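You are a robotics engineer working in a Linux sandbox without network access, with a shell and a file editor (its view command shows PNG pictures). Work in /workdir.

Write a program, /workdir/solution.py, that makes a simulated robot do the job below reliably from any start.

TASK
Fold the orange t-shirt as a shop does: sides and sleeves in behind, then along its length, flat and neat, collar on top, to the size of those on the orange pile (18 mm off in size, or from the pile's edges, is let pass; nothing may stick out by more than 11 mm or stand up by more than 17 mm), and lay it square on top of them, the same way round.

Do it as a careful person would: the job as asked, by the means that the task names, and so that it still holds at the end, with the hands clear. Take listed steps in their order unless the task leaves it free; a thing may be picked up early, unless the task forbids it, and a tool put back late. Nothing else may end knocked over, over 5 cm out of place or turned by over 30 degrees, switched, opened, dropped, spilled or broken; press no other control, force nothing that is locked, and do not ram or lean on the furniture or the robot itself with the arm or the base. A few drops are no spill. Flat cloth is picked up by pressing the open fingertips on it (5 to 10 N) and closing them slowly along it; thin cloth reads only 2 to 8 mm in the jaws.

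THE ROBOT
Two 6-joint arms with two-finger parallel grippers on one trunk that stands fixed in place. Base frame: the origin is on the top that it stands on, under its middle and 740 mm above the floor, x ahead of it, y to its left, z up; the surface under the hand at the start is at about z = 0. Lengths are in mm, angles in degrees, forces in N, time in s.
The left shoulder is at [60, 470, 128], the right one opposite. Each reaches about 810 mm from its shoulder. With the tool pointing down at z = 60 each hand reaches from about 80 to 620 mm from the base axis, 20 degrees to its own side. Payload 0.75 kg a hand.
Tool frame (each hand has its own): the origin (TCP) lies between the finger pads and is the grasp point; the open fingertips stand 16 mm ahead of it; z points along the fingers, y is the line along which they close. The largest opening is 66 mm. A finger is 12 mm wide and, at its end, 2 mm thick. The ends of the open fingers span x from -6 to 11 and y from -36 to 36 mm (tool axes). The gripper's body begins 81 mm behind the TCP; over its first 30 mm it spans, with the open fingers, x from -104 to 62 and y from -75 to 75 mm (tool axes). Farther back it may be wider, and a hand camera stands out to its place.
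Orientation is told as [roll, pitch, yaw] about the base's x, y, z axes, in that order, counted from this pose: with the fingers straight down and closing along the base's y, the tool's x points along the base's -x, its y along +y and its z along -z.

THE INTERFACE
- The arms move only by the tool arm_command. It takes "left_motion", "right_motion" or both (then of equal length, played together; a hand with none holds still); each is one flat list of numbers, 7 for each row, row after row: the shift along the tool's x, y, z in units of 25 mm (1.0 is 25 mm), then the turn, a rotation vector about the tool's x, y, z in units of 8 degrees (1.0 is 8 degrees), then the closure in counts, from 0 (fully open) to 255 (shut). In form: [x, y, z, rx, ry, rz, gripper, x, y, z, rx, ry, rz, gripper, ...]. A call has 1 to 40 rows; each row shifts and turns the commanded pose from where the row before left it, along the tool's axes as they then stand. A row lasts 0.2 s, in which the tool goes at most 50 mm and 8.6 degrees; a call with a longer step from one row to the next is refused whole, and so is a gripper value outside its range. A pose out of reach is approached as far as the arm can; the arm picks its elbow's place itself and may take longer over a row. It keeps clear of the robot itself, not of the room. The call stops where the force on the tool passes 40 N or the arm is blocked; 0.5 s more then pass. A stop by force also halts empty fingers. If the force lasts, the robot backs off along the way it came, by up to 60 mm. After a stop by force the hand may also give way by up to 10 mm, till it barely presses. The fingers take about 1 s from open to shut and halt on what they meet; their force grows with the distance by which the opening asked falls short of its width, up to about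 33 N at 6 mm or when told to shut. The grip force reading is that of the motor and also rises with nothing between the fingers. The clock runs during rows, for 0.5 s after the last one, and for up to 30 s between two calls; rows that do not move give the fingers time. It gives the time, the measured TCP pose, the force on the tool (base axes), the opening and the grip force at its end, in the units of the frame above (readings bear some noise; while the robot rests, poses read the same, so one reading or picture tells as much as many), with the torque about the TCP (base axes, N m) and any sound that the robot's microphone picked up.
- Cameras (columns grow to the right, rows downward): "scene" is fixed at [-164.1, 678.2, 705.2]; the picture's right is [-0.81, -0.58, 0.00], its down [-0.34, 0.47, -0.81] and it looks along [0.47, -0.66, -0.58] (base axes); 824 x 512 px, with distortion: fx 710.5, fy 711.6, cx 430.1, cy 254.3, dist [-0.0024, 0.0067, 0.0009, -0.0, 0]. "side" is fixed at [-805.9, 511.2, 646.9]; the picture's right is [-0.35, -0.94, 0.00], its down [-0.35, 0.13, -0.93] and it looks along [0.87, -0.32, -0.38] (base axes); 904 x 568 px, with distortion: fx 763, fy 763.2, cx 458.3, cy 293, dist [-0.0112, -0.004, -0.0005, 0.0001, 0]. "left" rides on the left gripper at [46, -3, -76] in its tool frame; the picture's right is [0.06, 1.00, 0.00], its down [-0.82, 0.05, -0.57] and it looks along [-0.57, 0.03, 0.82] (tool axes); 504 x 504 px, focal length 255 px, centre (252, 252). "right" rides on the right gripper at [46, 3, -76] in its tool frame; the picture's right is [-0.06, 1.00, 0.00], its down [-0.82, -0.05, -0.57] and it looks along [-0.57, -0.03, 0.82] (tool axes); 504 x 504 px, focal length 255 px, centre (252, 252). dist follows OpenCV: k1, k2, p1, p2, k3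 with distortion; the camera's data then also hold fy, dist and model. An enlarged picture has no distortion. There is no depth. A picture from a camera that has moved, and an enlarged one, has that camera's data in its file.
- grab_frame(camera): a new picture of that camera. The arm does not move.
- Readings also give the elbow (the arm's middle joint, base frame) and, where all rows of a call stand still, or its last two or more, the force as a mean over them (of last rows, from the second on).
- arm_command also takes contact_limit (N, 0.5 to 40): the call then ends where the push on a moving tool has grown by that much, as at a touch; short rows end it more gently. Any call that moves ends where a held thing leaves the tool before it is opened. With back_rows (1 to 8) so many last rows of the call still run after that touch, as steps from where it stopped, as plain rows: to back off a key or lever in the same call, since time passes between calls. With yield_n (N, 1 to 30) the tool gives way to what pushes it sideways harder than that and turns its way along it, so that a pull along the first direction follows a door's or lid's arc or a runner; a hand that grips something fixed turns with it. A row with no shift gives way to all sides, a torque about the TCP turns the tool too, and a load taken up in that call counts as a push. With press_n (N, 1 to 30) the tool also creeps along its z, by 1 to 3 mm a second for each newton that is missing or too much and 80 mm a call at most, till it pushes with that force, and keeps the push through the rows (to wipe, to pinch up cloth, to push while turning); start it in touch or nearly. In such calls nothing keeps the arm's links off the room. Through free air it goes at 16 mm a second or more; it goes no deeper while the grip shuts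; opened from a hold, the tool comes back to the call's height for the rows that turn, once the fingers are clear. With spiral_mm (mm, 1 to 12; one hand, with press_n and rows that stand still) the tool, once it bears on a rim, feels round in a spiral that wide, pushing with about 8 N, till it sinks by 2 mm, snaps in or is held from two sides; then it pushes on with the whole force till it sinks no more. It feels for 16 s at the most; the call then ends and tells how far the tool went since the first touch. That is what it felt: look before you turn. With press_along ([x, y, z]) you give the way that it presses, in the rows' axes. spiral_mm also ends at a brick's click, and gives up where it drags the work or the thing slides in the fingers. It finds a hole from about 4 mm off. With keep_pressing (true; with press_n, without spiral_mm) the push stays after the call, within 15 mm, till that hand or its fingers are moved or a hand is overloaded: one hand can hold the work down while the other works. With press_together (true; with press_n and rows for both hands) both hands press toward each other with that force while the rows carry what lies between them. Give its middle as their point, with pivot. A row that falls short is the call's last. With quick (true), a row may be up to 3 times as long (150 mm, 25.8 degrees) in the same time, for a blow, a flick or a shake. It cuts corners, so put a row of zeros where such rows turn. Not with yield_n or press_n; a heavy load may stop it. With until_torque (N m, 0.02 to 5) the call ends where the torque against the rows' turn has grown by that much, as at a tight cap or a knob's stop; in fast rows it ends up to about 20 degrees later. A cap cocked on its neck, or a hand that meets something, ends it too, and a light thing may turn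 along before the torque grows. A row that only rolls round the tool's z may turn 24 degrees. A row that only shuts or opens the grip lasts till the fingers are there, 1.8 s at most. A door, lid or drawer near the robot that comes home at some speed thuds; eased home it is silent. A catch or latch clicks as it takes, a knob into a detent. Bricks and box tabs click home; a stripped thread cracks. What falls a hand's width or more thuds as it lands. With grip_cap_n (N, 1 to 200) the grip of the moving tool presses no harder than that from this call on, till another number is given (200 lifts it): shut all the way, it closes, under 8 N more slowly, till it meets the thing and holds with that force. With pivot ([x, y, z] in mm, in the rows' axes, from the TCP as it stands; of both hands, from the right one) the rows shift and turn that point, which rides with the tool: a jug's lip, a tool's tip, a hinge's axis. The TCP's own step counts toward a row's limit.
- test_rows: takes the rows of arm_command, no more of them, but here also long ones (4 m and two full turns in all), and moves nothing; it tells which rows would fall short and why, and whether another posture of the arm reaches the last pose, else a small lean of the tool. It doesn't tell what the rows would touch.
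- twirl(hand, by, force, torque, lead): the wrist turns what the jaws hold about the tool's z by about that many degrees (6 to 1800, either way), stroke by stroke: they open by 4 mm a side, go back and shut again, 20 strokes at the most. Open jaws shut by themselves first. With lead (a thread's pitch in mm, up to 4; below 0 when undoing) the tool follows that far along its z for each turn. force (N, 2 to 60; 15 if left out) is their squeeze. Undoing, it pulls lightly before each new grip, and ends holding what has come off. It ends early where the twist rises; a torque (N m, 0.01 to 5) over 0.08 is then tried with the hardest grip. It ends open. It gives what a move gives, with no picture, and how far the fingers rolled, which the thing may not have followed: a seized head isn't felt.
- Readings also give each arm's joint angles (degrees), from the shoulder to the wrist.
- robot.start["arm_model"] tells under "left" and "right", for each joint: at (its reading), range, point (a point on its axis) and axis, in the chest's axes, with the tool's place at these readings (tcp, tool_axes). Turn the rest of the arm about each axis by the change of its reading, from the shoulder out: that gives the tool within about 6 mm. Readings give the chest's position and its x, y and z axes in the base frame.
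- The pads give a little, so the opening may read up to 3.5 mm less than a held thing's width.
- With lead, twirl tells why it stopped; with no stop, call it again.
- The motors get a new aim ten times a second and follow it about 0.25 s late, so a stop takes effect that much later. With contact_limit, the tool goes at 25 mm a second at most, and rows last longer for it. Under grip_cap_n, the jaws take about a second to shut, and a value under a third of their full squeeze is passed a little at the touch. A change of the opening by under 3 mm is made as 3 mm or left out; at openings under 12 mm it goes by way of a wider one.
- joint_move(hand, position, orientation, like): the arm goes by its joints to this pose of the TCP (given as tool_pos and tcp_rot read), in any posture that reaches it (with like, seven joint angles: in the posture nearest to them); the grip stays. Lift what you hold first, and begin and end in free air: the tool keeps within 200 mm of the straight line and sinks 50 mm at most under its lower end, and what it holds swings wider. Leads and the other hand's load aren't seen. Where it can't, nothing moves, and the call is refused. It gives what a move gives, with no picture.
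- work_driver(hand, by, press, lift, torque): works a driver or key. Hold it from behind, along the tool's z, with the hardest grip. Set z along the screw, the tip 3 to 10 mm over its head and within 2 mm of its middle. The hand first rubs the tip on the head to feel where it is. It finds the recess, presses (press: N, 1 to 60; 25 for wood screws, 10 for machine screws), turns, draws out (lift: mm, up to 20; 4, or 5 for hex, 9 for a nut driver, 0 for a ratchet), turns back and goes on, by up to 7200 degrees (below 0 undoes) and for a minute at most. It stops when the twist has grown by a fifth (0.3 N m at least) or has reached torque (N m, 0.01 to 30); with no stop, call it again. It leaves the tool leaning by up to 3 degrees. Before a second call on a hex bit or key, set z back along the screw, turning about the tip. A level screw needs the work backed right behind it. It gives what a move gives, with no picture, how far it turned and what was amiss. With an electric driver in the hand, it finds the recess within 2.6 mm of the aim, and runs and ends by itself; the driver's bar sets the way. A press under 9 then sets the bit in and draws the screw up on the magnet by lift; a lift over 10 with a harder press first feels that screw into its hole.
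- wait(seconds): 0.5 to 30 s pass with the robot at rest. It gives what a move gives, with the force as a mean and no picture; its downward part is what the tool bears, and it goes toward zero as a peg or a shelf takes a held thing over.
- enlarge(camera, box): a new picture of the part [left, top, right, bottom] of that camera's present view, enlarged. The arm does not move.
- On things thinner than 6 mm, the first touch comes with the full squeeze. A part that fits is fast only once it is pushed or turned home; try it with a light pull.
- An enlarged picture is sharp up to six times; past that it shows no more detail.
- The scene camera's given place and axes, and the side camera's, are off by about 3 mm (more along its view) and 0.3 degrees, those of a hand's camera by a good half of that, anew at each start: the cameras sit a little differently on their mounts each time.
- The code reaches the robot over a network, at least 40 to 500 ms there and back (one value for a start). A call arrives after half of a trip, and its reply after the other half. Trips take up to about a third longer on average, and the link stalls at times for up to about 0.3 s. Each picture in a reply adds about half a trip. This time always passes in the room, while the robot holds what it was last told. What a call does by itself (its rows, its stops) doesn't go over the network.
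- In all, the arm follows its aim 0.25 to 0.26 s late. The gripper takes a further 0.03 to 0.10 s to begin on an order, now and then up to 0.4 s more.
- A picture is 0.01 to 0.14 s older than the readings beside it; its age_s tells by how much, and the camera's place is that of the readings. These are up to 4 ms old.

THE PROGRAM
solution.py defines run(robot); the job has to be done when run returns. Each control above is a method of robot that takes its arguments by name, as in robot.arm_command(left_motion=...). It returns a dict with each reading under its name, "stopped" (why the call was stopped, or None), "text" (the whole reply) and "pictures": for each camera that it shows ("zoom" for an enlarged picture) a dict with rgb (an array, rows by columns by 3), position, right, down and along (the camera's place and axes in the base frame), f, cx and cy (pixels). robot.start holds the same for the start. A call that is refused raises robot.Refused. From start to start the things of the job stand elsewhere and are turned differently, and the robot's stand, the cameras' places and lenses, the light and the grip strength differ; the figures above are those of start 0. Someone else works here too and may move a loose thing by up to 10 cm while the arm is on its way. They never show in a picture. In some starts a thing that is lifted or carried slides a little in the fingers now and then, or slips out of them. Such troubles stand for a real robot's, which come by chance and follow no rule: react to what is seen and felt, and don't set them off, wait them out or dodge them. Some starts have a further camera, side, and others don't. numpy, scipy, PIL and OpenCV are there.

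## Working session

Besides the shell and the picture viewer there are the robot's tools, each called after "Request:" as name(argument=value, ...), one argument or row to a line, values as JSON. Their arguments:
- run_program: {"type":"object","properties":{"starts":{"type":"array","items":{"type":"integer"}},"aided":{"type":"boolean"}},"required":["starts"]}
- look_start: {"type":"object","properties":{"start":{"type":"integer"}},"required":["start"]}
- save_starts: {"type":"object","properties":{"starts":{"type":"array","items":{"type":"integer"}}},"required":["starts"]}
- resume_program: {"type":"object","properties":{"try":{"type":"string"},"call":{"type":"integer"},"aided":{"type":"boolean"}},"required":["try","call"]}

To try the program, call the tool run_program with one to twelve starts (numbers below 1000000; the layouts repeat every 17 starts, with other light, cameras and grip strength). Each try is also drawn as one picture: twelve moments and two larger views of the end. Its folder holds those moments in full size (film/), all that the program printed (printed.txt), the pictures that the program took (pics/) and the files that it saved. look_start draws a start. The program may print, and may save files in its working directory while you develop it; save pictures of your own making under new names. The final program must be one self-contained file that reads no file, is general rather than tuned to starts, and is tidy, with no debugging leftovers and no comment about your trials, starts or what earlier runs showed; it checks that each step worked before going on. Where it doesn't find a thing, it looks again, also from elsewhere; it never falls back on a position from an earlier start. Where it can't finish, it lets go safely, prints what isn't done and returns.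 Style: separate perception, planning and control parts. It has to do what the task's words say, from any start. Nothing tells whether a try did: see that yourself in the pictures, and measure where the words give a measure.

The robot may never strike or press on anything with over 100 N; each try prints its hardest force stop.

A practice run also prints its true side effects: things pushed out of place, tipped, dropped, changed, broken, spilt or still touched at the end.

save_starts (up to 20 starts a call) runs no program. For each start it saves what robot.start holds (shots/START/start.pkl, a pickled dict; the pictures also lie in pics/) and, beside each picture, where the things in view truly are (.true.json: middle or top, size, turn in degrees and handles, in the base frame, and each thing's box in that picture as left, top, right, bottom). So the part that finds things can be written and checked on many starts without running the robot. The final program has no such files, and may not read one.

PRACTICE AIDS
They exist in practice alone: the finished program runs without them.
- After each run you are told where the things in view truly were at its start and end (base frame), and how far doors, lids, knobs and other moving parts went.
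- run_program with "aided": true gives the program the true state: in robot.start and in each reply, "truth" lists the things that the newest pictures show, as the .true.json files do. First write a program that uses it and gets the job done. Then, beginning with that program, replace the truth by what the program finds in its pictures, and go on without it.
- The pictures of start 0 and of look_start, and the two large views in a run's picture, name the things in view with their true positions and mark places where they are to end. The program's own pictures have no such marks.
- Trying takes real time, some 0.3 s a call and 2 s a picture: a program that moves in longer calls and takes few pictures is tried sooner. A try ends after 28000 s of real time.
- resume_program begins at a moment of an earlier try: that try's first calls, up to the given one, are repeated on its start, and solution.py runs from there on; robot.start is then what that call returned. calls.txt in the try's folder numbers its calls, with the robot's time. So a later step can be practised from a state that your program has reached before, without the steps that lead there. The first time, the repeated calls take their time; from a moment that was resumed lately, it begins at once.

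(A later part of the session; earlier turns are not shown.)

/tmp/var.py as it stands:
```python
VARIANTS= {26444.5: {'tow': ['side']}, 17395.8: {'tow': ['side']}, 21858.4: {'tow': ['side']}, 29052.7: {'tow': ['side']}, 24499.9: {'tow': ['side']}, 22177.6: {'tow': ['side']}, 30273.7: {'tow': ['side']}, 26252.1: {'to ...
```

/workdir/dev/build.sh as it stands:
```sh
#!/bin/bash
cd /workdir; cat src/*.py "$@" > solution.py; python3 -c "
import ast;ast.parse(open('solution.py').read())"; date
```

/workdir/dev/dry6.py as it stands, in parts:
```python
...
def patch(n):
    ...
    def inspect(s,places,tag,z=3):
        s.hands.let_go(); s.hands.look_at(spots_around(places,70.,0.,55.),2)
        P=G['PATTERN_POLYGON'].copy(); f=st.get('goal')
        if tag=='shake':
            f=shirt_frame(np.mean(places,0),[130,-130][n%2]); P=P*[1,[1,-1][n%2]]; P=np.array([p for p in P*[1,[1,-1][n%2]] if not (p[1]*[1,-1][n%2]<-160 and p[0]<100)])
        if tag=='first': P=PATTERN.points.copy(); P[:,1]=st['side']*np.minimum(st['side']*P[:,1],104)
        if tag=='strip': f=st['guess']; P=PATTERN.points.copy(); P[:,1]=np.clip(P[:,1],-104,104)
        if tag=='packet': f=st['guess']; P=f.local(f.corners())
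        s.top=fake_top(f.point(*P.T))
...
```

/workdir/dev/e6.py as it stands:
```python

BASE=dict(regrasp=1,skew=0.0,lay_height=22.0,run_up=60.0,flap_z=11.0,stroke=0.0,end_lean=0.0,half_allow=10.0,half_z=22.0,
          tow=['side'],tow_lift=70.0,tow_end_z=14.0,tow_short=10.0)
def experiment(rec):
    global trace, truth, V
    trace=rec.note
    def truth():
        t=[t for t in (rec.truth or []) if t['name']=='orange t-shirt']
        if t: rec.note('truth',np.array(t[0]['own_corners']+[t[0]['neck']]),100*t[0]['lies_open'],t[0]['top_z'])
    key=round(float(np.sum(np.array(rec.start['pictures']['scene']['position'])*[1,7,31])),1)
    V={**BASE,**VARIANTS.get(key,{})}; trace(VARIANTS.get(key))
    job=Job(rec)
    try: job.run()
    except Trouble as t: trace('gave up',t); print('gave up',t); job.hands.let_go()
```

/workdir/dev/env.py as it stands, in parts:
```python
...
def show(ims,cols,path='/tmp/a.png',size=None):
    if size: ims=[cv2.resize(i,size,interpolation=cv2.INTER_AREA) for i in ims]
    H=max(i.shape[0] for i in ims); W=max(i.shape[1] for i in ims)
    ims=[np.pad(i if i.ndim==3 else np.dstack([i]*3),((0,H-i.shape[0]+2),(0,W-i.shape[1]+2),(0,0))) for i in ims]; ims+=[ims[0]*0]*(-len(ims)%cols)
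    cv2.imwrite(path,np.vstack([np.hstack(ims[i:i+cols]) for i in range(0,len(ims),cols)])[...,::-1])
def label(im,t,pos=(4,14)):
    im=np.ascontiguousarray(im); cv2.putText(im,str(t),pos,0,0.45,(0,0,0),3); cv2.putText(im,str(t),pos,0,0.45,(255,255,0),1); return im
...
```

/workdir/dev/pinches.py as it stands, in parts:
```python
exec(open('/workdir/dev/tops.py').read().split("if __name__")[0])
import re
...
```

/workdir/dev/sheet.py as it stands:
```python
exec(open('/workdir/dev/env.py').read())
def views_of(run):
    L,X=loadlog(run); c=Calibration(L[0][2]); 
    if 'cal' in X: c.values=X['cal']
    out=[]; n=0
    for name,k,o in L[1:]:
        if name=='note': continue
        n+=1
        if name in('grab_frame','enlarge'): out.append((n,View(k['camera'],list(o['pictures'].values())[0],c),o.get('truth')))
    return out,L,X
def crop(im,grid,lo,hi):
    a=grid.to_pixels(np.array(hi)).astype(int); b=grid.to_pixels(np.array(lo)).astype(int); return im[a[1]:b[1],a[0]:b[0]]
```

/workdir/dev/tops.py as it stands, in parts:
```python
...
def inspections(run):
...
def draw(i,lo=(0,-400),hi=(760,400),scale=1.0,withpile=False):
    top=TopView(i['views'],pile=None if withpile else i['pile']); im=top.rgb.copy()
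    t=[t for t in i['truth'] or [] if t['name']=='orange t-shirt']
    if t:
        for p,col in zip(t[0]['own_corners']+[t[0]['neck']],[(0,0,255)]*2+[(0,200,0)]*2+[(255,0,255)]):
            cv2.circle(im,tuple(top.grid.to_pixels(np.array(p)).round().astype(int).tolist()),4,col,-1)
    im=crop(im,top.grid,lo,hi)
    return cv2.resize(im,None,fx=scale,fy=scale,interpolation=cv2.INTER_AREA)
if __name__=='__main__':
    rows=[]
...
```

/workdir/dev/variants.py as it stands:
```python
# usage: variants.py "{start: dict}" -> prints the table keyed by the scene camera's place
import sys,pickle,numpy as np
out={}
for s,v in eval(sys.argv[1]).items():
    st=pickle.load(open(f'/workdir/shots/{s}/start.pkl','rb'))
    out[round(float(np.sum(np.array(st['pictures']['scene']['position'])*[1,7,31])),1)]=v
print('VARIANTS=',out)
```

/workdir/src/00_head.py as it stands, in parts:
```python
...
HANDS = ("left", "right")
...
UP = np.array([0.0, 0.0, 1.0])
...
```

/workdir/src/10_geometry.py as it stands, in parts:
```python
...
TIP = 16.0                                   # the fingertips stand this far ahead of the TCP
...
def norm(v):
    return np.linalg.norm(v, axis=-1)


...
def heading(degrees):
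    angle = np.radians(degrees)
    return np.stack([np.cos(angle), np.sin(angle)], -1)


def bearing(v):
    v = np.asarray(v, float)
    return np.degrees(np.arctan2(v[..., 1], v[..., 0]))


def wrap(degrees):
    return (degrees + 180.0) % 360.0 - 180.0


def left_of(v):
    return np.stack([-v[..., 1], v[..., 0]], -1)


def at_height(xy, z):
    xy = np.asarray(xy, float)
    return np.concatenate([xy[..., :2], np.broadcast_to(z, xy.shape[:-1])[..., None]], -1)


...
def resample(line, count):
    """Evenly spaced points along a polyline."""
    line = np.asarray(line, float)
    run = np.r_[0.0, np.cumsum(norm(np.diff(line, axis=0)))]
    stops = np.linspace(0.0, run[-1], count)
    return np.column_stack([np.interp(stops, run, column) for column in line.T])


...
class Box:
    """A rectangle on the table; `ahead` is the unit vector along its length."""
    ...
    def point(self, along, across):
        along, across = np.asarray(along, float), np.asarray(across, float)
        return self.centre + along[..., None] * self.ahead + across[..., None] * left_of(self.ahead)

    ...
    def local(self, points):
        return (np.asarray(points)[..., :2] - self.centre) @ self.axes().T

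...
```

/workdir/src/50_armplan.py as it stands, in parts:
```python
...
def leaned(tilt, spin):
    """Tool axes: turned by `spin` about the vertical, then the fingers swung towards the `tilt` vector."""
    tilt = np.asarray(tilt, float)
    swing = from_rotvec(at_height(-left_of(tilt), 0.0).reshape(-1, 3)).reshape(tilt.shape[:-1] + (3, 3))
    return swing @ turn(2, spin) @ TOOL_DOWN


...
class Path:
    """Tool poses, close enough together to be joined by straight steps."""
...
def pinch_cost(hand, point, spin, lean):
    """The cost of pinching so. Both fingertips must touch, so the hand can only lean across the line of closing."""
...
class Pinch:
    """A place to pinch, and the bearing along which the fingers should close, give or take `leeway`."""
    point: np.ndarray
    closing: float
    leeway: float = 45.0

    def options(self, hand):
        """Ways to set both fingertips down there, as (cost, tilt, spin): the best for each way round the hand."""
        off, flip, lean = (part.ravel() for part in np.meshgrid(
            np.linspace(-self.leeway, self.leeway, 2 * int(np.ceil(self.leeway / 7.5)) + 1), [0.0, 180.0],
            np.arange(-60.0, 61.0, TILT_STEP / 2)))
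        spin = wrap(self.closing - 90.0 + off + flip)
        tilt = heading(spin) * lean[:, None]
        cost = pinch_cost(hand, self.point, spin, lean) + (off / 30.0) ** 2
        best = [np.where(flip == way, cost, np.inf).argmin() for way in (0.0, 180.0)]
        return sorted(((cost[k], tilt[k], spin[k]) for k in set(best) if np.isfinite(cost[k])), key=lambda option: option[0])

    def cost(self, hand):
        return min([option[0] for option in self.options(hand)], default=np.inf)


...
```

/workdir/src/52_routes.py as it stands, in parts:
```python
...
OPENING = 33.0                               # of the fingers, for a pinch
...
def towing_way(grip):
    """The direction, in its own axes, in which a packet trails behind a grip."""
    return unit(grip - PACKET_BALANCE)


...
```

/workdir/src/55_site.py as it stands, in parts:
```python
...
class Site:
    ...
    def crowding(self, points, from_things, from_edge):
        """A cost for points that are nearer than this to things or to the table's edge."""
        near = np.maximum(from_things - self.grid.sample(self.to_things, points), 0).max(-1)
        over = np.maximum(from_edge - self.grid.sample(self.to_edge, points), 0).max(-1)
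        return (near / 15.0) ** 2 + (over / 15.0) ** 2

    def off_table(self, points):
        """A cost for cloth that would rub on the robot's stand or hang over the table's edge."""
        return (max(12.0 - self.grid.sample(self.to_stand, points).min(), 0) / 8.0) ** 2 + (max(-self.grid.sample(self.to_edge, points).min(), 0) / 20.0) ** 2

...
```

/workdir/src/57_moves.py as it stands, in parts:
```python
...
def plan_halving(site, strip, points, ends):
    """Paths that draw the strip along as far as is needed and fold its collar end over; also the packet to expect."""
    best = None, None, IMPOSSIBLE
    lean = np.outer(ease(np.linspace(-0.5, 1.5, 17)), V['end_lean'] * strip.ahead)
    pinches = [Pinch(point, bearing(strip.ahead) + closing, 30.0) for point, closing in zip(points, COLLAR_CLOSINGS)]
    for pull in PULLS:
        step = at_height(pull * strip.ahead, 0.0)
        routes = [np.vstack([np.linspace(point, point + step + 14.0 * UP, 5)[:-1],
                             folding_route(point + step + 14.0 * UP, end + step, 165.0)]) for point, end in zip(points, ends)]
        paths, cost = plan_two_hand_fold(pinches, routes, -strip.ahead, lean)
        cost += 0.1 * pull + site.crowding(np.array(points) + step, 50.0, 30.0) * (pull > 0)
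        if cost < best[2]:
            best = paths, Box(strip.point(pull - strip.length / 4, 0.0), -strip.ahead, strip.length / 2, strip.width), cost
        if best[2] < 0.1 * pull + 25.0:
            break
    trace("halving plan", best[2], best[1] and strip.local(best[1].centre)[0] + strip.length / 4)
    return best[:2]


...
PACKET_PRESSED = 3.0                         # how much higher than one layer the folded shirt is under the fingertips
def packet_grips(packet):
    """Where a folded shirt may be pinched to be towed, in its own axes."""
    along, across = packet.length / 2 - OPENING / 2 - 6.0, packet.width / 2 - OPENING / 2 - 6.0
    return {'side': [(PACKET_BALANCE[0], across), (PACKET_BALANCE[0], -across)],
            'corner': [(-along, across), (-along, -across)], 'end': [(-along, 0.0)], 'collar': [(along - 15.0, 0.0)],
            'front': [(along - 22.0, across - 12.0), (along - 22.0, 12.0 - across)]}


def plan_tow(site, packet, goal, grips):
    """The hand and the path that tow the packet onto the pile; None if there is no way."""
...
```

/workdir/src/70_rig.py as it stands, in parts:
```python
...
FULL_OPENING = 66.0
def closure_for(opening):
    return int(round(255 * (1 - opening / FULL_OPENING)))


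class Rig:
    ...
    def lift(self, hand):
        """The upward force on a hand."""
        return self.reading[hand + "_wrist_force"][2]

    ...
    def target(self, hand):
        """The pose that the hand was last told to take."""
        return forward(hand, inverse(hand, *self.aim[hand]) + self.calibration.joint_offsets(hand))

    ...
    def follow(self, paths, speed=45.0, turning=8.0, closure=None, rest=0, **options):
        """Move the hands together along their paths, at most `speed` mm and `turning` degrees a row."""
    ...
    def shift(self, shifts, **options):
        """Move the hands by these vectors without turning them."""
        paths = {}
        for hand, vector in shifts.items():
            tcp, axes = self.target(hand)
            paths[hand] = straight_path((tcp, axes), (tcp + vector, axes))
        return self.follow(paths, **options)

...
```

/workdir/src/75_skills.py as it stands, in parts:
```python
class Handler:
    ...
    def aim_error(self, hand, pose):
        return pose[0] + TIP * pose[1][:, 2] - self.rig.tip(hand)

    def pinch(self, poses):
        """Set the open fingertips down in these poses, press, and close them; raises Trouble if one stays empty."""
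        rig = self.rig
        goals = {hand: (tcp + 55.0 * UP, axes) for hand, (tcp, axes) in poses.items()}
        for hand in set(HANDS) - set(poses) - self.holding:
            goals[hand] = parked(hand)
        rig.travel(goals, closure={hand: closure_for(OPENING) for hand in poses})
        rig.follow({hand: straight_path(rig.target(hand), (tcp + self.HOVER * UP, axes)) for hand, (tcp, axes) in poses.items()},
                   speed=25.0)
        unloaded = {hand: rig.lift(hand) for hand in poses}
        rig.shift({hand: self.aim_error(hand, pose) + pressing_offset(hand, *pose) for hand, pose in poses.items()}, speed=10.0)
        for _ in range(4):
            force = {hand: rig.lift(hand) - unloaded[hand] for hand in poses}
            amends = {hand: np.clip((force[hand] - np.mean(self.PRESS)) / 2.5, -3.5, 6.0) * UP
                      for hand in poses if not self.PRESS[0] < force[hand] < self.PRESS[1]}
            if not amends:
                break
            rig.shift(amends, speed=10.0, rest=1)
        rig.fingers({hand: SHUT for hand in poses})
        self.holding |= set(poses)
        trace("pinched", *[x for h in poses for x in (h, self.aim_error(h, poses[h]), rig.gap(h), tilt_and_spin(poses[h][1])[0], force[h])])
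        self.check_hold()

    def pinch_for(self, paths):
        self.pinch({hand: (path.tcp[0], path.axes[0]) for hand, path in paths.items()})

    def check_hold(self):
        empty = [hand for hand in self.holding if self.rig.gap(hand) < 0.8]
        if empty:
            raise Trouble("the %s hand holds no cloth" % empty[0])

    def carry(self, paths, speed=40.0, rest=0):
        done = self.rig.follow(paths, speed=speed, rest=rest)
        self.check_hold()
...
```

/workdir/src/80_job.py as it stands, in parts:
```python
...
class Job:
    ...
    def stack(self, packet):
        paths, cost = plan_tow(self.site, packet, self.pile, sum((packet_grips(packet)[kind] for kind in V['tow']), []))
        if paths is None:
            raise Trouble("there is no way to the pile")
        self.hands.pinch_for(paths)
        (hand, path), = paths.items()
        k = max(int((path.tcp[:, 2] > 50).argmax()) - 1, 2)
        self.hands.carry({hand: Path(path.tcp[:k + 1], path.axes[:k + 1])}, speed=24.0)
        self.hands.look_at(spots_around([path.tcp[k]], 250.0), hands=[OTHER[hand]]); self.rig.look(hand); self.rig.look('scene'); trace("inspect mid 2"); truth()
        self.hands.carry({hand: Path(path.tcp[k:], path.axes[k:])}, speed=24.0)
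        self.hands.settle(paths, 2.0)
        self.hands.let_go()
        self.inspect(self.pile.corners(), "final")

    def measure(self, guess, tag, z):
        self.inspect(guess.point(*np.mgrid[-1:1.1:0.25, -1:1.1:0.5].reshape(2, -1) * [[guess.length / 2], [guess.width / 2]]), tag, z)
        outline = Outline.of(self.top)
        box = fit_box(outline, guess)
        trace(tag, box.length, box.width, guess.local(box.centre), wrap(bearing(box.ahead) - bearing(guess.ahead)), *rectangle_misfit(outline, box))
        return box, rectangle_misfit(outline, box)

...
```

```bash
cd /workdir && python3 - <<'EOF'
def sub(path,a,b,n=1):
    s=open(path).read(); assert a in s,(path,a); open(path,'w').write(s.replace(a,b,n))
sub('src/57_moves.py',"bearing(strip.ahead) + closing, 30.0)","bearing(strip.ahead) + closing, 45.0)")
sub('src/50_armplan.py',"    leeway: float = 45.0","    leeway: float = 60.0")
open('src/57_moves.py','a').write('''

def rim_of(box, count=17):
    """Points round a box, in its own axes."""
    corners = box.local(box.corners())
    return resample(np.vstack([corners, corners[:1]]), count)[:-1]


def placed(local, centres, angles):
    """Points given in a frame's own axes, for each of that frame's places."""
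    ahead = heading(angles)[:, None]
    return centres[:, None] + local[:, :1] * ahead + local[:, 1:] * left_of(ahead)


def stagings(site, packet, grips):
    """Places beside the pile from which the packet can be towed straight onto it, as (cost, place, grip)."""
    pile, options = site.pile, []
    for grip in np.array(grips):
        way = towing_way(grip)
        run = np.ptp(rim_of(packet) @ way) + V['stage_gap']
        place = replace(packet, centre=pile.centre - run * way @ pile.axes(), ahead=pile.ahead)
        route = np.array([at_height(place.point(*grip), 10.0), at_height(pile.point(*grip), 50.0)])
        strain = min((site.reach(hand, route).max() / 40.0) ** 4 for hand in HANDS)
        options.append((site.off_table(place.point(*rim_of(packet).T)) + strain + norm(place.centre - packet.centre) / 200.0, place, grip))
    return sorted(options, key=lambda option: option[0])


def sliding_way(site, packet, goal, count=25):
    """The packet's middles and bearings on a way over the free table to the goal."""
    share, best = np.linspace(0.0, 1.0, count), (np.inf,)
    turn = wrap(bearing(goal.ahead) - bearing(packet.ahead))
    for bulge, pace in itertools.product(np.mgrid[-150:151:50, -150:151:50].reshape(2, -1).T, (0.0, 0.3, -0.3, 0.6, -0.6)):
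        centres = packet.centre + share[:, None] * (goal.centre - packet.centre) + np.sin(np.pi * share)[:, None] * bulge
        angles = bearing(packet.ahead) + turn * np.clip((share + min(pace, 0)) / (1 - abs(pace)), 0, 1)
        cloth = placed(rim_of(packet), centres, angles)
        cost = np.mean(site.crowding(cloth, 22.0, 0.0)) * 4 + norm(np.diff(centres, axis=0)).sum() / 300.0 + abs(pace) / 3
        best = min(best, (cost, centres, angles), key=lambda option: option[0])
    return best[1:]


def plan_slide(site, packet, goal):
    """The hand and path that slide the packet under the open fingertips as far towards the goal as one hand can."""
    centres, angles = sliding_way(site, packet, goal)
    travel = np.diff(centres, axis=0)
    lead = np.mean([Box(0.0, heading(angle), 0.0, 0.0).axes() @ step for angle, step in zip(angles, travel)], 0) * len(travel)
    leans, best = np.arange(-45.0, 46.0, 3.75), (np.inf,)
    for hand, grip, first in itertools.product(HANDS, np.mgrid[-45:46:45, -45:46:45].reshape(2, -1).T, np.arange(0.0, 360.0, 30.0)):
        tips = at_height(placed(grip[None], centres, angles)[:, 0], PACKET_PRESSED)
        spins = first + angles - angles[0]
        costs = pinch_cost(hand, tips[:, None], spins[:, None] + 0 * leans, leans + 0 * spins[:, None])
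        count = np.argmax(np.r_[costs.min(1), np.inf] > 6.0)
        if count > 3:
            cost = (costs.min(1)[:count].mean() + 8.0 * (count < len(tips)) + 10.0 * (1 - count / len(tips))
                    + (norm(grip - V['slide_lead'] * lead / max(norm(lead), 150.0)) / 40.0) ** 2)
            if cost < best[0]:
                lean = ndimage.gaussian_filter1d(leans[costs.argmin(1)[:count]], 1.0, mode="nearest")
                axes = leaned(heading(spins[:count]) * lean[:, None], spins[:count])
                best = (cost, hand, Path(tips[:count] - TIP * axes[..., 2], axes),
                        replace(packet, centre=centres[count - 1], ahead=heading(angles[count - 1])))
                note = (cost, hand, grip, count, angles[count - 1] - angles[0], centres[count - 1] - centres[0], lean.min(), lean.max())
    if len(best) > 1: trace("slide plan", *note)
    return best[1:] or None
''')
s=open('src/75_skills.py').read()
s=s.replace('''    def pinch(self, poses):
        """Set the open fingertips down in these poses, press, and close them; raises Trouble if one stays empty."""
''','''    def press(self, poses, opening):
        """Set the open fingertips down on the cloth in these poses, and press."""
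''').replace("closure={hand: closure_for(OPENING) for hand in poses})","closure={hand: closure_for(opening) for hand in poses})")
s=s.replace('''            rig.shift(amends, speed=10.0, rest=1)
''','''            rig.shift(amends, speed=10.0, rest=1)
        return force

    def slide(self, hand, path):
        """Slide the cloth along the table under the open fingertips."""
        self.press({hand: (path.tcp[0], path.axes[0])}, FULL_OPENING)
        depth = self.rig.target(hand)[0][2] - path.tcp[0, 2]
        self.rig.follow({hand: Path(path.tcp + depth * UP, path.axes)}, speed=22.0, turning=6.0, press_n=V['slide_n'])
        trace("slid", self.aim_error(hand, (path.tcp[-1], path.axes[-1])), self.rig.lift(hand))
        self.rig.shift({hand: 60.0 * UP}, speed=25.0)

    def pinch(self, poses):
        """Pinch up the cloth in these poses; raises Trouble if a hand stays empty."""
        rig = self.rig
        force = self.press(poses, OPENING)
''')
open('src/75_skills.py','w').write(s)
sub('src/80_job.py','''        paths, cost = plan_tow(self.site, packet, self.pile, sum((packet_grips(packet)[kind] for kind in V['tow']), []))
''','''        grips = sum((packet_grips(packet)[kind] for kind in V['tow']), [])
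        paths, cost = (None, 0) if V['slide'] else plan_tow(self.site, packet, self.pile, grips)
        if paths is None:
            cost, place, grip = stagings(self.site, packet, grips)[0]
            trace("staging", cost, place.centre, grip)
            for _ in range(3):
                plan = plan_slide(self.site, packet, place)
                if plan is None: break
                self.hands.slide(*plan[:2])
                packet, misfit = self.measure(plan[2], "slid", 10.0)
                off = place.local(packet.centre)
                if abs(off @ left_of(towing_way(grip))) < 15 and abs(off @ towing_way(grip)) < 40 and abs(wrap(bearing(packet.ahead) - bearing(place.ahead))) < 7: break
            paths, cost = plan_tow(self.site, packet, self.pile, [grip])
''')
sub('dev/e6.py',"tow_short=10.0)","tow_short=10.0,slide=True,slide_lead=45.0,slide_n=5.0,stage_gap=55.0)")
sub('dev/dry6.py',"if tag=='packet':","if tag in('packet','slid'):")
EOF
cat > /tmp/v6.txt <<'EOF'
{0:dict(tow=['end'],skew=0.0,stroke=0.0,end_lean=0.0),
 1:dict(slide=False,skew=0.5,stroke=40.0,end_lean=0.0),
 3:dict(skew=0.0,stroke=40.0,end_lean=35.0,tow_lift=95.0),
 4:dict(skew=0.5,stroke=0.0,end_lean=35.0,tow_lift=55.0,slide_lead=0.0),
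 5:dict(slide=False,skew=0.0,stroke=40.0,end_lean=0.0,tow_lift=55.0),
 6:dict(skew=0.5,stroke=40.0,end_lean=35.0,tow=['corner'],run_up=90.0),
 8:dict(skew=0.0,stroke=0.0,end_lean=35.0,tow=['collar']),
 12:dict(skew=0.5,stroke=0.0,end_lean=0.0,tow=['front'],run_up=90.0),
 13:dict(skew=0.0,stroke=40.0,end_lean=0.0,tow=['end'],tow_lift=95.0,flap_z=7.0,half_z=15.0),
 14:dict(skew=0.0,stroke=0.0,end_lean=0.0,slide_lead=0.0,flap_z=7.0,half_z=15.0),
 41:dict(skew=0.5,stroke=40.0,end_lean=35.0,flap_z=7.0,half_z=15.0),
 43:dict(skew=0.0,stroke=40.0,end_lean=35.0,run_up=90.0)}
EOF
python3 dev/variants.py "$(cat /tmp/v6.txt)" > /tmp/var.py; dev/build.sh dev/rec.py /tmp/var.py dev/e6.py
export SKIP="draw,tail,first,ends,strip,packet,None,shake,{,lay,flap,second,insp,parts,slid "; (python3 dev/dry6.py 0 1 3 4 5 6 > /tmp/o1.txt; cp /tmp/a.png /tmp/a1.png; python3 dev/dry6.py 8 12 13 14 41 43 >> /tmp/o1.txt); grep -v '^$' /tmp/o1.txt | grep -v "^real" | tr '\n' ' ' | sed 's/start/\n/g' | sed 's/\[\[[^]]*\], \[[^]]*\]\]//g; s/# //g' | cut -c1-520
```

```text
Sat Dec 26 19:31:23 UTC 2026

 0 halving plan 26.6 100.0 staging 2.0 [388.5, -332.1] [-98.5, 0.0] slide plan 0.3 right [45, -45] 25 44.7 [-38.0, -279.1] -3.7 0.0 tow plan right [-98.5, 0.0] 1.2 6.1 0.1 [297.8, -293.3, 3.0] [33.5, -181.4, 52.0] 
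 1   hands touch   hands touch   hands touch   hands touch halving plan 27.0 100.0 tow plan left [-7.0, -84.1] 39.2 13.5 44.1 [350.0, 166.0, 3.0] [568.2, 295.9, 52.0] 
 3   clearance left [  69.4 -195.5   29.3] -1.2548525003964421 halving plan 45.3 50.0 staging 1.6 [377.3, 120.1] [-7.0, -84.1] slide plan 0.6 right [-45, 0] 25 -94.7 [210.8, 251.1] 0.0 28.6 tow plan left [-7.0, -84.1] 1.1 0.0 0.1 [421.5, 191.7, 3.0] [538.9, 421.8, 52.0] 
 4 halving plan 37.5 50.0 staging 2.0 [189.6, 209.5] [-7.0, -83.5] slide plan 0.9 left [0, 0] 25 -125.5 [-89.4, 388.5] 0.0 27.5 tow plan left [-7.0, -83.5] 1.1 0.0 0.1 [264.6, 247.1, 3.0] [482.0, 384.0, 52.0] 
 5   clearance left [ 404.2 -223.    28.5] -7.233989971188201 halving plan 50.6 100.0 tow plan left [-7.0, -84.2] 13.0 6.3 -85.5 [240.1, -155.0, 3.0] [264.4, 343.0, 52.0] 
 6 halving plan 37.5 50.0 staging 9.8 [361.5, 719.6] [-98.8, 83.5] slide plan 0.9 left [0, -45] 25 -91.5 [82.6, 898.6] -27.7 -0.0 slide plan 0.2 left [0, 0] 25 -11.7 [22.1, 60.0] 0.0 0.0 slide plan 0.1 left [0, 0] 25 -11.4 [11.4, 34.3] 0.0 0.0 tow plan left [-98.8, 83.5] 1.5 0.0 -11.3 [433.1, 594.1, 3.0] [556.2, 287.7, 52.0] 
 8 halving plan 77.6 150.0 staging 1.9 [513.8, 334.9] [83.7, 0.0] slide plan 0.4 left [-45, -45] 25 -106.9 [62.8, 374.9] -9.0 0.0 tow plan left [83.7, 0.0] 1.2 0.4 -0.1 [432.5, 315.6, 3.0] [152.2, 251.4, 52.0] 
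 12 halving plan 17.9 0.0 staging 0.7 [411.4, 86.4] [77.2, -72.2] slide plan 0.4 left [-45, 0] 25 -164.3 [-49.6, 136.4] -3.8 13.6 tow plan left [77.2, -72.2] 1.4 0.2 -0.1 [392.6, 190.1, 3.0] [318.9, 528.3, 52.0] 
 13 halving plan 82.0 200.0 staging 1.5 [475.8, -232.8] [-98.8, 0.0] slide plan 0.3 right [0, -45] 25 -71.5 [38.8, -289.8] 0.0 22.3 tow plan right [-98.8, 0.0] 1.2 1.9 0.1 [377.5, -225.9, 3.0] [90.5, -205.8, 52.0] 
 14 halving plan 23.4 -0.0 staging 4.6 [267.8, 313.8] [-7.0, -84.2] slide plan 0.0 left [0, 0] 25 61.5 [-209.2, 232.9] 0.0 0.0 tow plan left [-7.0, -84.2] 4.5 0.1 0.1 [347.8, 341.3, 3.0] [583.6, 446.8, 52.0] 
 41 halving plan 28.1 0.0 staging 1.4 [218.2, 179.9] [-7.0, -84.2] slide plan 0.3 left [0, 45] 25 100.5 [-258.8, 114.9] -7.5 0.0 tow plan left [-7.0, -84.2] 1.1 0.0 -0.2 [262.2, 252.0, 3.0] [379.9, 481.9, 52.0] 
 43 halving plan 44.5 200.0 staging 1.6 [218.0, -188.7] [-7.0, -84.3] slide plan 0.0 right [-45, 0] 25 -37.2 [-226.0, -234.7] -2.6 6.2 tow plan right [-7.0, -84.3] 1.1 0.0 0.1 [244.4, -269.4, 3.0] [345.6, -507.1, 52.0] 
```

```bash
cd /workdir && sed -i "s/{0:dict(tow=\['end'\]/{0:dict(tow=['corner']/; s/end_lean=35.0,tow=\['corner'\],run_up=90.0/end_lean=35.0,run_up=90.0/" /tmp/v6.txt && python3 dev/variants.py "$(cat /tmp/v6.txt)" > /tmp/var.py; dev/build.sh dev/rec.py /tmp/var.py dev/e6.py; cat /tmp/v6.txt | head -7; python3 dev/dry6.py 0 | grep "staging\|tow"
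```

```text
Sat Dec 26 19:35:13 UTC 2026
{0:dict(tow=['corner'],skew=0.0,stroke=0.0,end_lean=0.0),
 1:dict(slide=False,skew=0.5,stroke=40.0,end_lean=0.0),
 3:dict(skew=0.0,stroke=40.0,end_lean=35.0,tow_lift=95.0),
 4:dict(skew=0.5,stroke=0.0,end_lean=35.0,tow_lift=55.0,slide_lead=0.0),
 5:dict(slide=False,skew=0.0,stroke=40.0,end_lean=0.0,tow_lift=55.0),
 6:dict(skew=0.5,stroke=40.0,end_lean=35.0,run_up=90.0),
 8:dict(skew=0.0,stroke=0.0,end_lean=35.0,tow=['collar']),
# {'tow': ['corner'], 'skew': 0.0, 'stroke': 0.0, 'end_lean': 0.0}
# staging 1.4 [470.7, -89.7] [-98.5, -84.0]
# tow plan right [-98.5, -84.0] 1.9 6.9 0.1 [346.8, -128.5, 3.0] [0.9, -251.5, 52.0]
```

Request:
run_program(
  starts=[0,1,3,4,5,6,8,12,13,14,41,43],
  aided=true,
)

```text
start 0: the program ran to its end; ended at 285 s after 178 calls; force stops 0; side effects: none; picture: runs/012_start0/film.png
truly, at the start (base frame, mm): orange t-shirt middle [161.0, 112.0, 30.0], its own corners (two of the hem, then the upper outer ends) [[84.0, 135.0, 2.0], [149.0, 83.0, 4.0], [147.0, 26.0, 1.0], [109.0, 203.0, 1.0]], the middle of its top edge [260.0, 84.0, 9.0], 18% lying open; folded orange t-shirt middle [115.0, -216.0, 31.0], turned -113.0 degrees; folded orange t-shirt middle [121.0, -223.0, 10.0], turned -116.0 degrees
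truly, at the end (base frame, mm): orange t-shirt middle [278.0, 168.0, 6.0], its own corners (two of the hem, then the upper outer ends) [[350.0, 45.0, 24.0], [57.0, 34.0, 6.0], [89.0, 339.0, 1.0], [554.0, 162.0, 11.0]], the middle of its top edge [350.0, 356.0, 2.0], 74% lying open; folded orange t-shirt middle [115.0, -216.0, 31.0], turned -113.0 degrees; folded orange t-shirt middle [121.0, -223.0, 10.0], turned -116.0 degrees
gave up the shirt could not be spread
real 2171

start 1: the program ran to its end; ended at 624 s after 261 calls; force stops 0; side effects: none; picture: runs/012_start1/film.png
truly, at the start (base frame, mm): orange t-shirt middle [164.0, 128.0, 30.0], its own corners (two of the hem, then the upper outer ends) [[195.0, 53.0, 2.0], [194.0, 136.0, 4.0], [240.0, 170.0, 1.0], [126.0, 30.0, 1.0]], the middle of its top edge [124.0, 222.0, 9.0], 18% lying open; folded orange t-shirt middle [524.0, 236.0, 31.0], turned 59.0 degrees; folded orange t-shirt middle [513.0, 244.0, 10.0], turned 56.0 degrees
truly, at the end (base frame, mm): orange t-shirt middle [496.0, 180.0, 35.0], its own corners (two of the hem, then the upper outer ends) [[362.0, 92.0, 20.0], [380.0, 240.0, 17.0], [512.0, 198.0, 59.0], [515.0, 53.0, 7.0]], the middle of its top edge [434.0, 273.0, 43.0], 31% lying open; folded orange t-shirt middle [564.0, 298.0, 31.0], turned 63.0 degrees; folded orange t-shirt middle [546.0, 289.0, 10.0], turned 59.0 degrees
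real 5626

start 3: the program ran to its end; ended at 410 s after 170 calls; force stops 0; side effects: none; picture: runs/012_start3/film.png
truly, at the start (base frame, mm): orange t-shirt middle [203.0, 219.0, 30.0], its own corners (two of the hem, then the upper outer ends) [[262.0, 165.0, 2.0], [226.0, 240.0, 4.0], [253.0, 290.0, 1.0], [211.0, 115.0, 1.0]], the middle of its top edge [126.0, 287.0, 9.0], 17% lying open; folded orange t-shirt middle [499.0, 359.0, 31.0], turned 63.0 degrees; folded orange t-shirt middle [488.0, 367.0, 10.0], turned 61.0 degrees
truly, at the end (base frame, mm): orange t-shirt middle [257.0, 59.0, 6.0], its own corners (two of the hem, then the upper outer ends) [[153.0, -197.0, 2.0], [335.0, -10.0, 1.0], [121.0, 332.0, 7.0], [472.0, -57.0, 8.0]], the middle of its top edge [371.0, 206.0, 2.0], 68% lying open; folded orange t-shirt middle [522.0, 365.0, 31.0], turned 64.0 degrees; folded orange t-shirt middle [505.0, 372.0, 10.0], turned 62.0 degrees
gave up the shirt could not be spread
real 3918

start 4: the program ran to its end; ended at 444 s after 193 calls; force stops 0; side effects: none; picture: runs/012_start4/film.png
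truly, at the start (base frame, mm): orange t-shirt middle [194.0, 106.0, 30.0], its own corners (two of the hem, then the upper outer ends) [[259.0, 60.0, 2.0], [214.0, 129.0, 4.0], [235.0, 182.0, 1.0], [214.0, 3.0, 1.0]], the middle of its top edge [110.0, 164.0, 9.0], 18% lying open; folded orange t-shirt middle [416.0, 351.0, 31.0], turned 32.0 degrees; folded orange t-shirt middle [420.0, 367.0, 10.0], turned 30.0 degrees
truly, at the end (base frame, mm): orange t-shirt middle [335.0, 3.0, 8.0], its own corners (two of the hem, then the upper outer ends) [[324.0, -230.0, 2.0], [177.0, -147.0, 2.0], [117.0, 156.0, 12.0], [609.0, 14.0, 3.0]], the middle of its top edge [391.0, 187.0, 4.0], 77% lying open
gave up the shirt could not be spread
real 4059

start 5: the program ran to its end; ended at 416 s after 183 calls; force stops 0; side effects: none; picture: runs/012_start5/film.png
truly, at the start (base frame, mm): orange t-shirt middle [213.0, -14.0, 30.0], its own corners (two of the hem, then the upper outer ends) [[285.0, -49.0, 2.0], [229.0, 12.0, 4.0], [241.0, 68.0, 1.0], [250.0, -112.0, 1.0]], the middle of its top edge [120.0, 30.0, 9.0], 18% lying open; folded orange t-shirt middle [273.0, 269.0, 31.0], turned 102.0 degrees; folded orange t-shirt middle [260.0, 267.0, 10.0], turned 99.0 degrees
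truly, at the end (base frame, mm): orange t-shirt middle [404.0, -78.0, 13.0], its own corners (two of the hem, then the upper outer ends) [[212.0, -237.0, 2.0], [466.0, -274.0, 4.0], [335.0, 66.0, 10.0], [418.0, -141.0, 28.0]], the middle of its top edge [543.0, 89.0, 7.0], 45% lying open; folded orange t-shirt middle [273.0, 269.0, 31.0], turned 102.0 degrees; folded orange t-shirt middle [260.0, 267.0, 10.0], turned 99.0 degrees
gave up the shirt could not be spread
real 4082

start 6: the program ran to its end; ended at 523 s after 220 calls; force stops 0; side effects: none; picture: runs/012_start6/film.png
truly, at the start (base frame, mm): orange t-shirt middle [170.0, 101.0, 30.0], its own corners (two of the hem, then the upper outer ends) [[188.0, 23.0, 2.0], [200.0, 105.0, 4.0], [251.0, 131.0, 1.0], [117.0, 10.0, 1.0]], the middle of its top edge [145.0, 200.0, 9.0], 18% lying open; folded orange t-shirt middle [504.0, 395.0, 31.0], turned 66.0 degrees; folded orange t-shirt middle [494.0, 404.0, 10.0], turned 64.0 degrees
truly, at the end (base frame, mm): orange t-shirt middle [422.0, 85.0, 9.0], its own corners (two of the hem, then the upper outer ends) [[144.0, 124.0, 13.0], [376.0, 313.0, 2.0], [586.0, 195.0, 2.0], [333.0, -135.0, 14.0]], the middle of its top edge [506.0, 7.0, 11.0], 72% lying open
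gave up the shirt could not be spread
real 5078

start 8: the program ran to its end; ended at 261 s after 129 calls; force stops 0; side effects: none; picture: runs/012_start8/film.png
truly, at the start (base frame, mm): orange t-shirt middle [288.0, -97.0, 30.0], its own corners (two of the hem, then the upper outer ends) [[369.0, -98.0, 2.0], [292.0, -67.0, 4.0], [279.0, -11.0, 1.0], [364.0, -170.0, 1.0]], the middle of its top edge [186.0, -97.0, 9.0], 18% lying open; folded orange t-shirt middle [224.0, 268.0, 31.0], turned 103.0 degrees; folded orange t-shirt middle [211.0, 266.0, 10.0], turned 100.0 degrees
truly, at the end (base frame, mm): orange t-shirt middle [425.0, -76.0, 9.0], its own corners (two of the hem, then the upper outer ends) [[457.0, 151.0, 22.0], [621.0, 84.0, 15.0], [360.0, -166.0, 8.0], [398.0, -188.0, 19.0]], the middle of its top edge [281.0, -243.0, 2.0], 50% lying open
gave up not halved
real 2434

start 12: the program ran to its end; ended at 334 s after 175 calls; force stops 0; side effects: none; picture: runs/012_start12/film.png
truly, at the start (base frame, mm): orange t-shirt middle [251.0, 93.0, 30.0], its own corners (two of the hem, then the upper outer ends) [[285.0, 20.0, 2.0], [281.0, 103.0, 4.0], [325.0, 138.0, 1.0], [217.0, -6.0, 1.0]], the middle of its top edge [208.0, 186.0, 9.0], 18% lying open; folded orange t-shirt middle [335.0, 434.0, 31.0], turned 53.0 degrees; folded orange t-shirt middle [326.0, 445.0, 10.0], turned 50.0 degrees
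truly, at the end (base frame, mm): orange t-shirt middle [357.0, 406.0, 46.0], its own corners (two of the hem, then the upper outer ends) [[230.0, 454.0, 52.0], [338.0, 581.0, 52.0], [393.0, 421.0, 51.0], [326.0, 337.0, 35.0]], the middle of its top edge [285.0, 477.0, 47.0], 29% lying open
real 3060

start 13: the program ran to its end; ended at 544 s after 201 calls; force stops 0; side effects: none; picture: runs/012_start13/film.png
truly, at the start (base frame, mm): orange t-shirt middle [262.0, 89.0, 30.0], its own corners (two of the hem, then the upper outer ends) [[184.0, 107.0, 2.0], [252.0, 60.0, 4.0], [254.0, 3.0, 1.0], [203.0, 176.0, 1.0]], the middle of its top edge [362.0, 69.0, 9.0], 18% lying open; folded orange t-shirt middle [179.0, -212.0, 31.0], turned -94.0 degrees; folded orange t-shirt middle [188.0, -224.0, 10.0], turned -97.0 degrees
truly, at the end (base frame, mm): orange t-shirt middle [488.0, 65.0, 14.0], its own corners (two of the hem, then the upper outer ends) [[440.0, -133.0, 5.0], [410.0, -80.0, 2.0], [488.0, 108.0, 33.0], [421.0, 96.0, 1.0]], the middle of its top edge [560.0, 209.0, 8.0], 42% lying open
gave up the shirt could not be spread
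real 5311

start 14: the program ran to its end; ended at 473 s after 180 calls; force stops 0; side effects: none; picture: runs/012_start14/film.png
truly, at the start (base frame, mm): orange t-shirt middle [196.0, 163.0, 30.0], its own corners (two of the hem, then the upper outer ends) [[256.0, 110.0, 2.0], [219.0, 183.0, 4.0], [245.0, 234.0, 1.0], [205.0, 58.0, 1.0]], the middle of its top edge [118.0, 229.0, 9.0], 18% lying open; folded orange t-shirt middle [513.0, 423.0, 31.0], turned 24.0 degrees; folded orange t-shirt middle [514.0, 433.0, 10.0], turned 21.0 degrees
truly, at the end (base frame, mm): orange t-shirt middle [222.0, 73.0, 5.0], its own corners (two of the hem, then the upper outer ends) [[15.0, 226.0, 38.0], [242.0, 350.0, 2.0], [487.0, 72.0, 14.0], [205.0, -78.0, 9.0]], the middle of its top edge [297.0, -128.0, 2.0], 78% lying open; folded orange t-shirt middle [513.0, 423.0, 31.0], turned 24.0 degrees; folded orange t-shirt middle [514.0, 433.0, 10.0], turned 21.0 degrees
gave up the shirt could not be spread
real 4400

start 41: the program ran to its end; ended at 524 s after 210 calls; force stops 0; side effects: none; picture: runs/012_start41/film.png
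truly, at the start (base frame, mm): orange t-shirt middle [188.0, 71.0, 30.0], its own corners (two of the hem, then the upper outer ends) [[267.0, 61.0, 2.0], [195.0, 101.0, 4.0], [188.0, 158.0, 1.0], [254.0, -10.0, 1.0]], the middle of its top edge [86.0, 83.0, 9.0], 18% lying open; folded orange t-shirt middle [340.0, 419.0, 31.0], turned 63.0 degrees; folded orange t-shirt middle [335.0, 425.0, 10.0], turned 61.0 degrees
truly, at the end (base frame, mm): orange t-shirt middle [207.0, 47.0, 9.0], its own corners (two of the hem, then the upper outer ends) [[134.0, 278.0, 4.0], [246.0, 236.0, 7.0], [224.0, -51.0, 25.0], [198.0, -36.0, 10.0]], the middle of its top edge [252.0, -148.0, 2.0], 56% lying open; folded orange t-shirt middle [340.0, 419.0, 31.0], turned 63.0 degrees
gave up the shirt could not be spread
real 5359

start 43: the program ran to its end; ended at 427 s after 204 calls; force stops 0; side effects: none; picture: runs/012_start43/film.png
truly, at the start (base frame, mm): orange t-shirt middle [350.0, -129.0, 30.0], its own corners (two of the hem, then the upper outer ends) [[284.0, -83.0, 2.0], [329.0, -152.0, 4.0], [309.0, -205.0, 1.0], [328.0, -26.0, 1.0]], the middle of its top edge [434.0, -186.0, 9.0], 18% lying open; folded orange t-shirt middle [323.0, -436.0, 31.0], turned -67.0 degrees; folded orange t-shirt middle [336.0, -437.0, 10.0], turned -70.0 degrees
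truly, at the end (base frame, mm): orange t-shirt middle [432.0, -32.0, 11.0], its own corners (two of the hem, then the upper outer ends) [[536.0, 76.0, 2.0], [508.0, 124.0, 6.0], [504.0, -230.0, 3.0], [242.0, 37.0, 14.0]], the middle of its top edge [378.0, -194.0, 21.0], 53% lying open; folded orange t-shirt middle [321.0, -438.0, 31.0], turned -67.0 degrees; folded orange t-shirt middle [335.0, -438.0, 10.0], turned -70.0 degrees
gave up the shirt could not be spread
real 4185
```

```bash
cd /workdir; cat > dev/tops.py.new <<'EOF'
if __name__=='__main__':
    rows=[]
    for run in sys.argv[2:]:
        I=[i for i in inspections(run) if i['tag']!='tail']
        rows.append([label(draw(i,lo=(-20,-400),hi=(740,400),scale=float(sys.argv[1])),f"{run.split('start')[1]} {i['call']} {i['tag']}") for i in I])
    n=min(max(map(len,rows)),int(1560/(rows[0][0].shape[1]+2))); show([r[k] if k<len(r) else r[0]*0 for r in rows for k in range(-(-len(r)//n)*n)],n)
EOF
python3 - <<'EOF'
s=open('/workdir/dev/tops.py').read(); open('/workdir/dev/tops.py','w').write(s[:s.index("if __name__")]+open('/workdir/dev/tops.py.new').read())
EOF
rm dev/tops.py.new; python3 dev/tops.py 0.48 012_start{0,3,4,5,6,14}; for s in 0 3 4; do echo == $s; grep "^#" runs/012_start$s/trace.txt | grep -v "truth\|draw\|tail\|inspect\|placed\|lay plan" | cut -c3-175 | sed 's/\[-\?[0-9.]*, -\?[0-9.]*, -\?[0-9.]*\] //g'; done
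```

```text
== 0
{'tow': ['corner'], 'skew': 0.0, 'stroke': 0.0, 'end_lean': 0.0}
calib 93.9
pile [120.4, -215.2] -26.3 235.0 211.0 35.5
parts [] set()
pinched left 7.2 [-22.0, 4.5] 10.3
pinched right 1.8 [0.7, 3.7] 8.6
pinched left 2.7 [0.0, 0.0] 10.8
shake 487.0 [546.0, 32.0] -7.5 3.6
parts ["('half', 1)"] False (24, 1, False, 'l', False)
lay 1 left False [[111.0, 236.0], [-185.4, 127.1]] [258.0, 128.0] 67.5
pinched left 2.4 [-8.6, 7.3] 7.5 right 4.2 [2.1, -3.1] 8.5
parts ["('half', 1)"] False (31, 1, False, 'l', False)
lay 1 left False [[119.0, 221.5], [-194.8, 147.6]] [258.0, 144.0] 75.0
pinched left 0.0 [0.0, 0.0] 0.0 right 3.6 [-39.6, -11.7] 0.3
trouble the left hand holds no cloth
parts ["('half', 1)"] False (31, 1, False, 'l', False)
lay 1 left False [[110.6, 232.7], [-192.0, 148.7]] [274.0, 128.0] 67.5
pinched left 0.0 [-1.3, -3.5] -1.0 right 3.3 [-39.4, -12.1] -0.7
trouble the left hand holds no cloth
parts ["('half', 1)"] False (31, 1, False, 'l', False)
lay 1 left False [[112.1, 233.2], [-182.8, 144.1]] [258.0, 128.0] 67.5
pinched left 0.0 [-1.3, -3.5] 0.1 right 3.6 [-35.9, -10.8] -1.8
trouble the left hand holds no cloth
parts ["('half', 1)"] False (31, 1, False, 'l', False)
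lay 1 left False [[112.1, 233.2], [-182.6, 147.2]] [274.0, 128.0] 67.5
pinched left 0.0 [-1.3, -3.5] 0.0 right 3.6 [-39.5, -11.9] 1.7
trouble the left hand holds no cloth
parts ["('half', 1)"] False (31, 1, False, 'l', False)
lay 1 left False [[112.1, 233.2], [-180.6, 145.5]] [258.0, 128.0] 67.5
pinched left 0.0 [-1.3, -3.5] -1.4 right 3.9 [-35.9, -10.9] 0.5
trouble the left hand holds no cloth
parts ['collar'] False (32, 1, False, 'l', False)
lay 1 left False [[125.7, 218.9], [-176.2, 157.6]] [258.0, 144.0] 75.0
pinched left 0.0 [-1.2, -3.6] -0.4 right 0.0 [-27.2, 31.0] -1.1
trouble the right hand holds no cloth
gave up the shirt could not be spread
== 3
{'skew': 0.0, 'stroke': 40.0, 'end_lean': 35.0, 'tow_lift': 95.0}
calib 93.0
pile [497.5, 362.1] 151.7 239.0 209.0 32.6
parts [] set()
pinched left 4.8 [0.0, 0.0] 12.1
pinched right 4.1 [4.1, 14.4] 6.1
pinched left 3.2 [-2.3, -3.0] 11.5
shake 459.6 [130.0, 48.0] 180.0 10.8
parts ['collar'] False (41, 0, True, 'l', False) (66, 0, True, 'r', False)
lay 0 left False [[181.9, 127.0], [183.0, -128.0]] [290.0, 32.0] 67.5
pinched left 2.3 [2.0, 3.2] 5.2 right 7.6 [-2.4, -2.9] 10.9
parts ['hem'] False (34, 1, False, 'r', False) (50, 0, False, 'l', False) (61, 1, False, 'l', False) (80, 0, False, 'r', False)
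lay 1 right False [[99.6, 185.0], [-226.9, 146.6]] [322.0, 64.0] -67.5
pinched right 6.7 [43.7, 21.6] 6.5 left 3.7 [0.0, 0.0] 17.0
parts ["('half', -1)"] False (11, -1, True, 'r', True) (27, -1, True, 'r', False) (81, -1, True, 'l', False) (86, -1, True, 'l', True)
lay -1 right True [[111.0, -236.0], [-228.3, -145.7]] [194.0, 64.0] -67.5
pinched right 2.3 [-3.4, 6.7] 5.2 left 6.7 [-14.2, 12.2] 12.6
flap 16.4
first fold 64.7 107
parts ['collar'] False (41, 0, False, 'l', False) (52, 0, False, 'r', False)
lay 0 left False [[183.0, 128.0], [192.4, -99.4]] [274.0, 48.0] 67.5
pinched left 7.1 [26.1, 2.9] 8.2 right 7.6 [-7.0, -2.7] 12.4
parts ["('half', 1)"] False (17, 1, True, 'l', True) (50, 1, True, 'l', False)
lay 1 left True [[108.1, 234.8], [-230.2, 146.5]] [194.0, -64.0] 67.5
pinched left 2.3 [-7.4, -13.1] 9.7 right 2.1 [-29.1, -17.1] 8.8
flap 16.5
first fold 82.4 107
first fold line 106.6 0.4 -18.8 3.1
parts ["('half', -1)"] False (30, -1, False, 'l', False)
lay -1 left False [[110.4, -234.6], [-181.2, -148.9]] [370.0, 16.0] 67.5
pinched left 3.0 [3.6, -29.8] 5.7 right 7.1 [0.0, 0.0] 16.9
parts [] set()
pinched left 5.5 [0.0, 0.0] 12.9
pinched right 6.4 [-11.0, -10.2] 5.5
pinched left 3.2 [0.0, 0.0] 7.8
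shake 503.1 [130.0, 64.0] 180.0 10.2
gave up the shirt could not be spread
== 4
{'skew': 0.5, 'stroke': 0.0, 'end_lean': 35.0, 'tow_lift': 55.0, 'slide_lead': 0.0}
calib 92.5
pile [419.3, 348.5] 119.7 234.0 209.0 33.8
parts [] set()
pinched right 7.8 [-7.3, 8.5] 9.0
pinched left 2.1 [-7.5, -0.4] 7.0
pinched right 2.6 [-18.6, 28.2] 6.6
shake 489.4 [130.0, -32.0] 180.0 10.7
parts ["('half', 1)", 'collar'] False (31, 1, False, 'r', False) (41, 0, True, 'l', False) (43, 1, False, 'l', False) (70, 0, True, 'r', False)
lay 1 right False [[111.0, 236.0], [-180.8, 140.2]] [386.0, -112.0] -127.5
pinched right 2.6 [-4.6, 33.4] 6.3 left 6.8 [-16.3, 9.3] 9.8
parts ['collar'] False
pinched right 2.9 [-27.1, 12.9] 5.3
pinched left 4.4 [-4.7, -5.9] 5.4
pinched right 3.1 [0.3, 26.2] 5.6
shake 392.9 [482.0, 16.0] 0.0 7.5
parts ['collar'] True (41, 0, True, 'r', False) (72, 0, True, 'l', False)
lay 0 right False [[180.9, -127.5], [183.0, 128.0]] [274.0, -48.0] -67.5
pinched right 1.8 [1.5, -3.4] 8.4 left 7.3 [-1.9, 3.2] 8.8
parts ['hem'] False (50, 0, False, 'r', False) (62, 0, False, 'l', False)
lay 0 right False [[-216.7, 152.6], [-220.4, -153.6]] [290.0, 0.0] 150.0
pinched right 8.1 [0.0, 0.0] 15.4 left 7.5 [42.1, -24.7] 2.4
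parts [] set()
pinched right 3.1 [-33.7, -2.0] 5.7
pinched left 8.1 [-1.3, -3.5] 6.6
pinched right 7.0 [0.6, 7.5] 8.5
shake 487.6 [130.0, -32.0] 180.0 8.7
parts ["('half', -1)", 'collar'] False (30, -1, False, 'l', False) (41, 0, True, 'l', False) (63, 0, True, 'r', False)
lay -1 left False [[111.0, -236.0], [-194.5, -143.6]] [338.0, -48.0] 75.0
pinched left 2.6 [-2.5, -29.9] 6.4 right 5.7 [-8.6, -7.3] 5.4
parts ['collar'] False (31, -1, False, 'l', False) (32, 1, False, 'l', False) (46, 0, True, 'l', False) (53, 0, True, 'r', False) (81, 1, False, 'r', False)
lay -1 left False [[111.0, -236.0], [-190.1, -126.5]] [338.0, -48.0] 75.0
pinched left 3.1 [13.1, -35.1] 6.6 right 2.6 [0.0, 0.0] 7.8
gave up the shirt could not be spread
```

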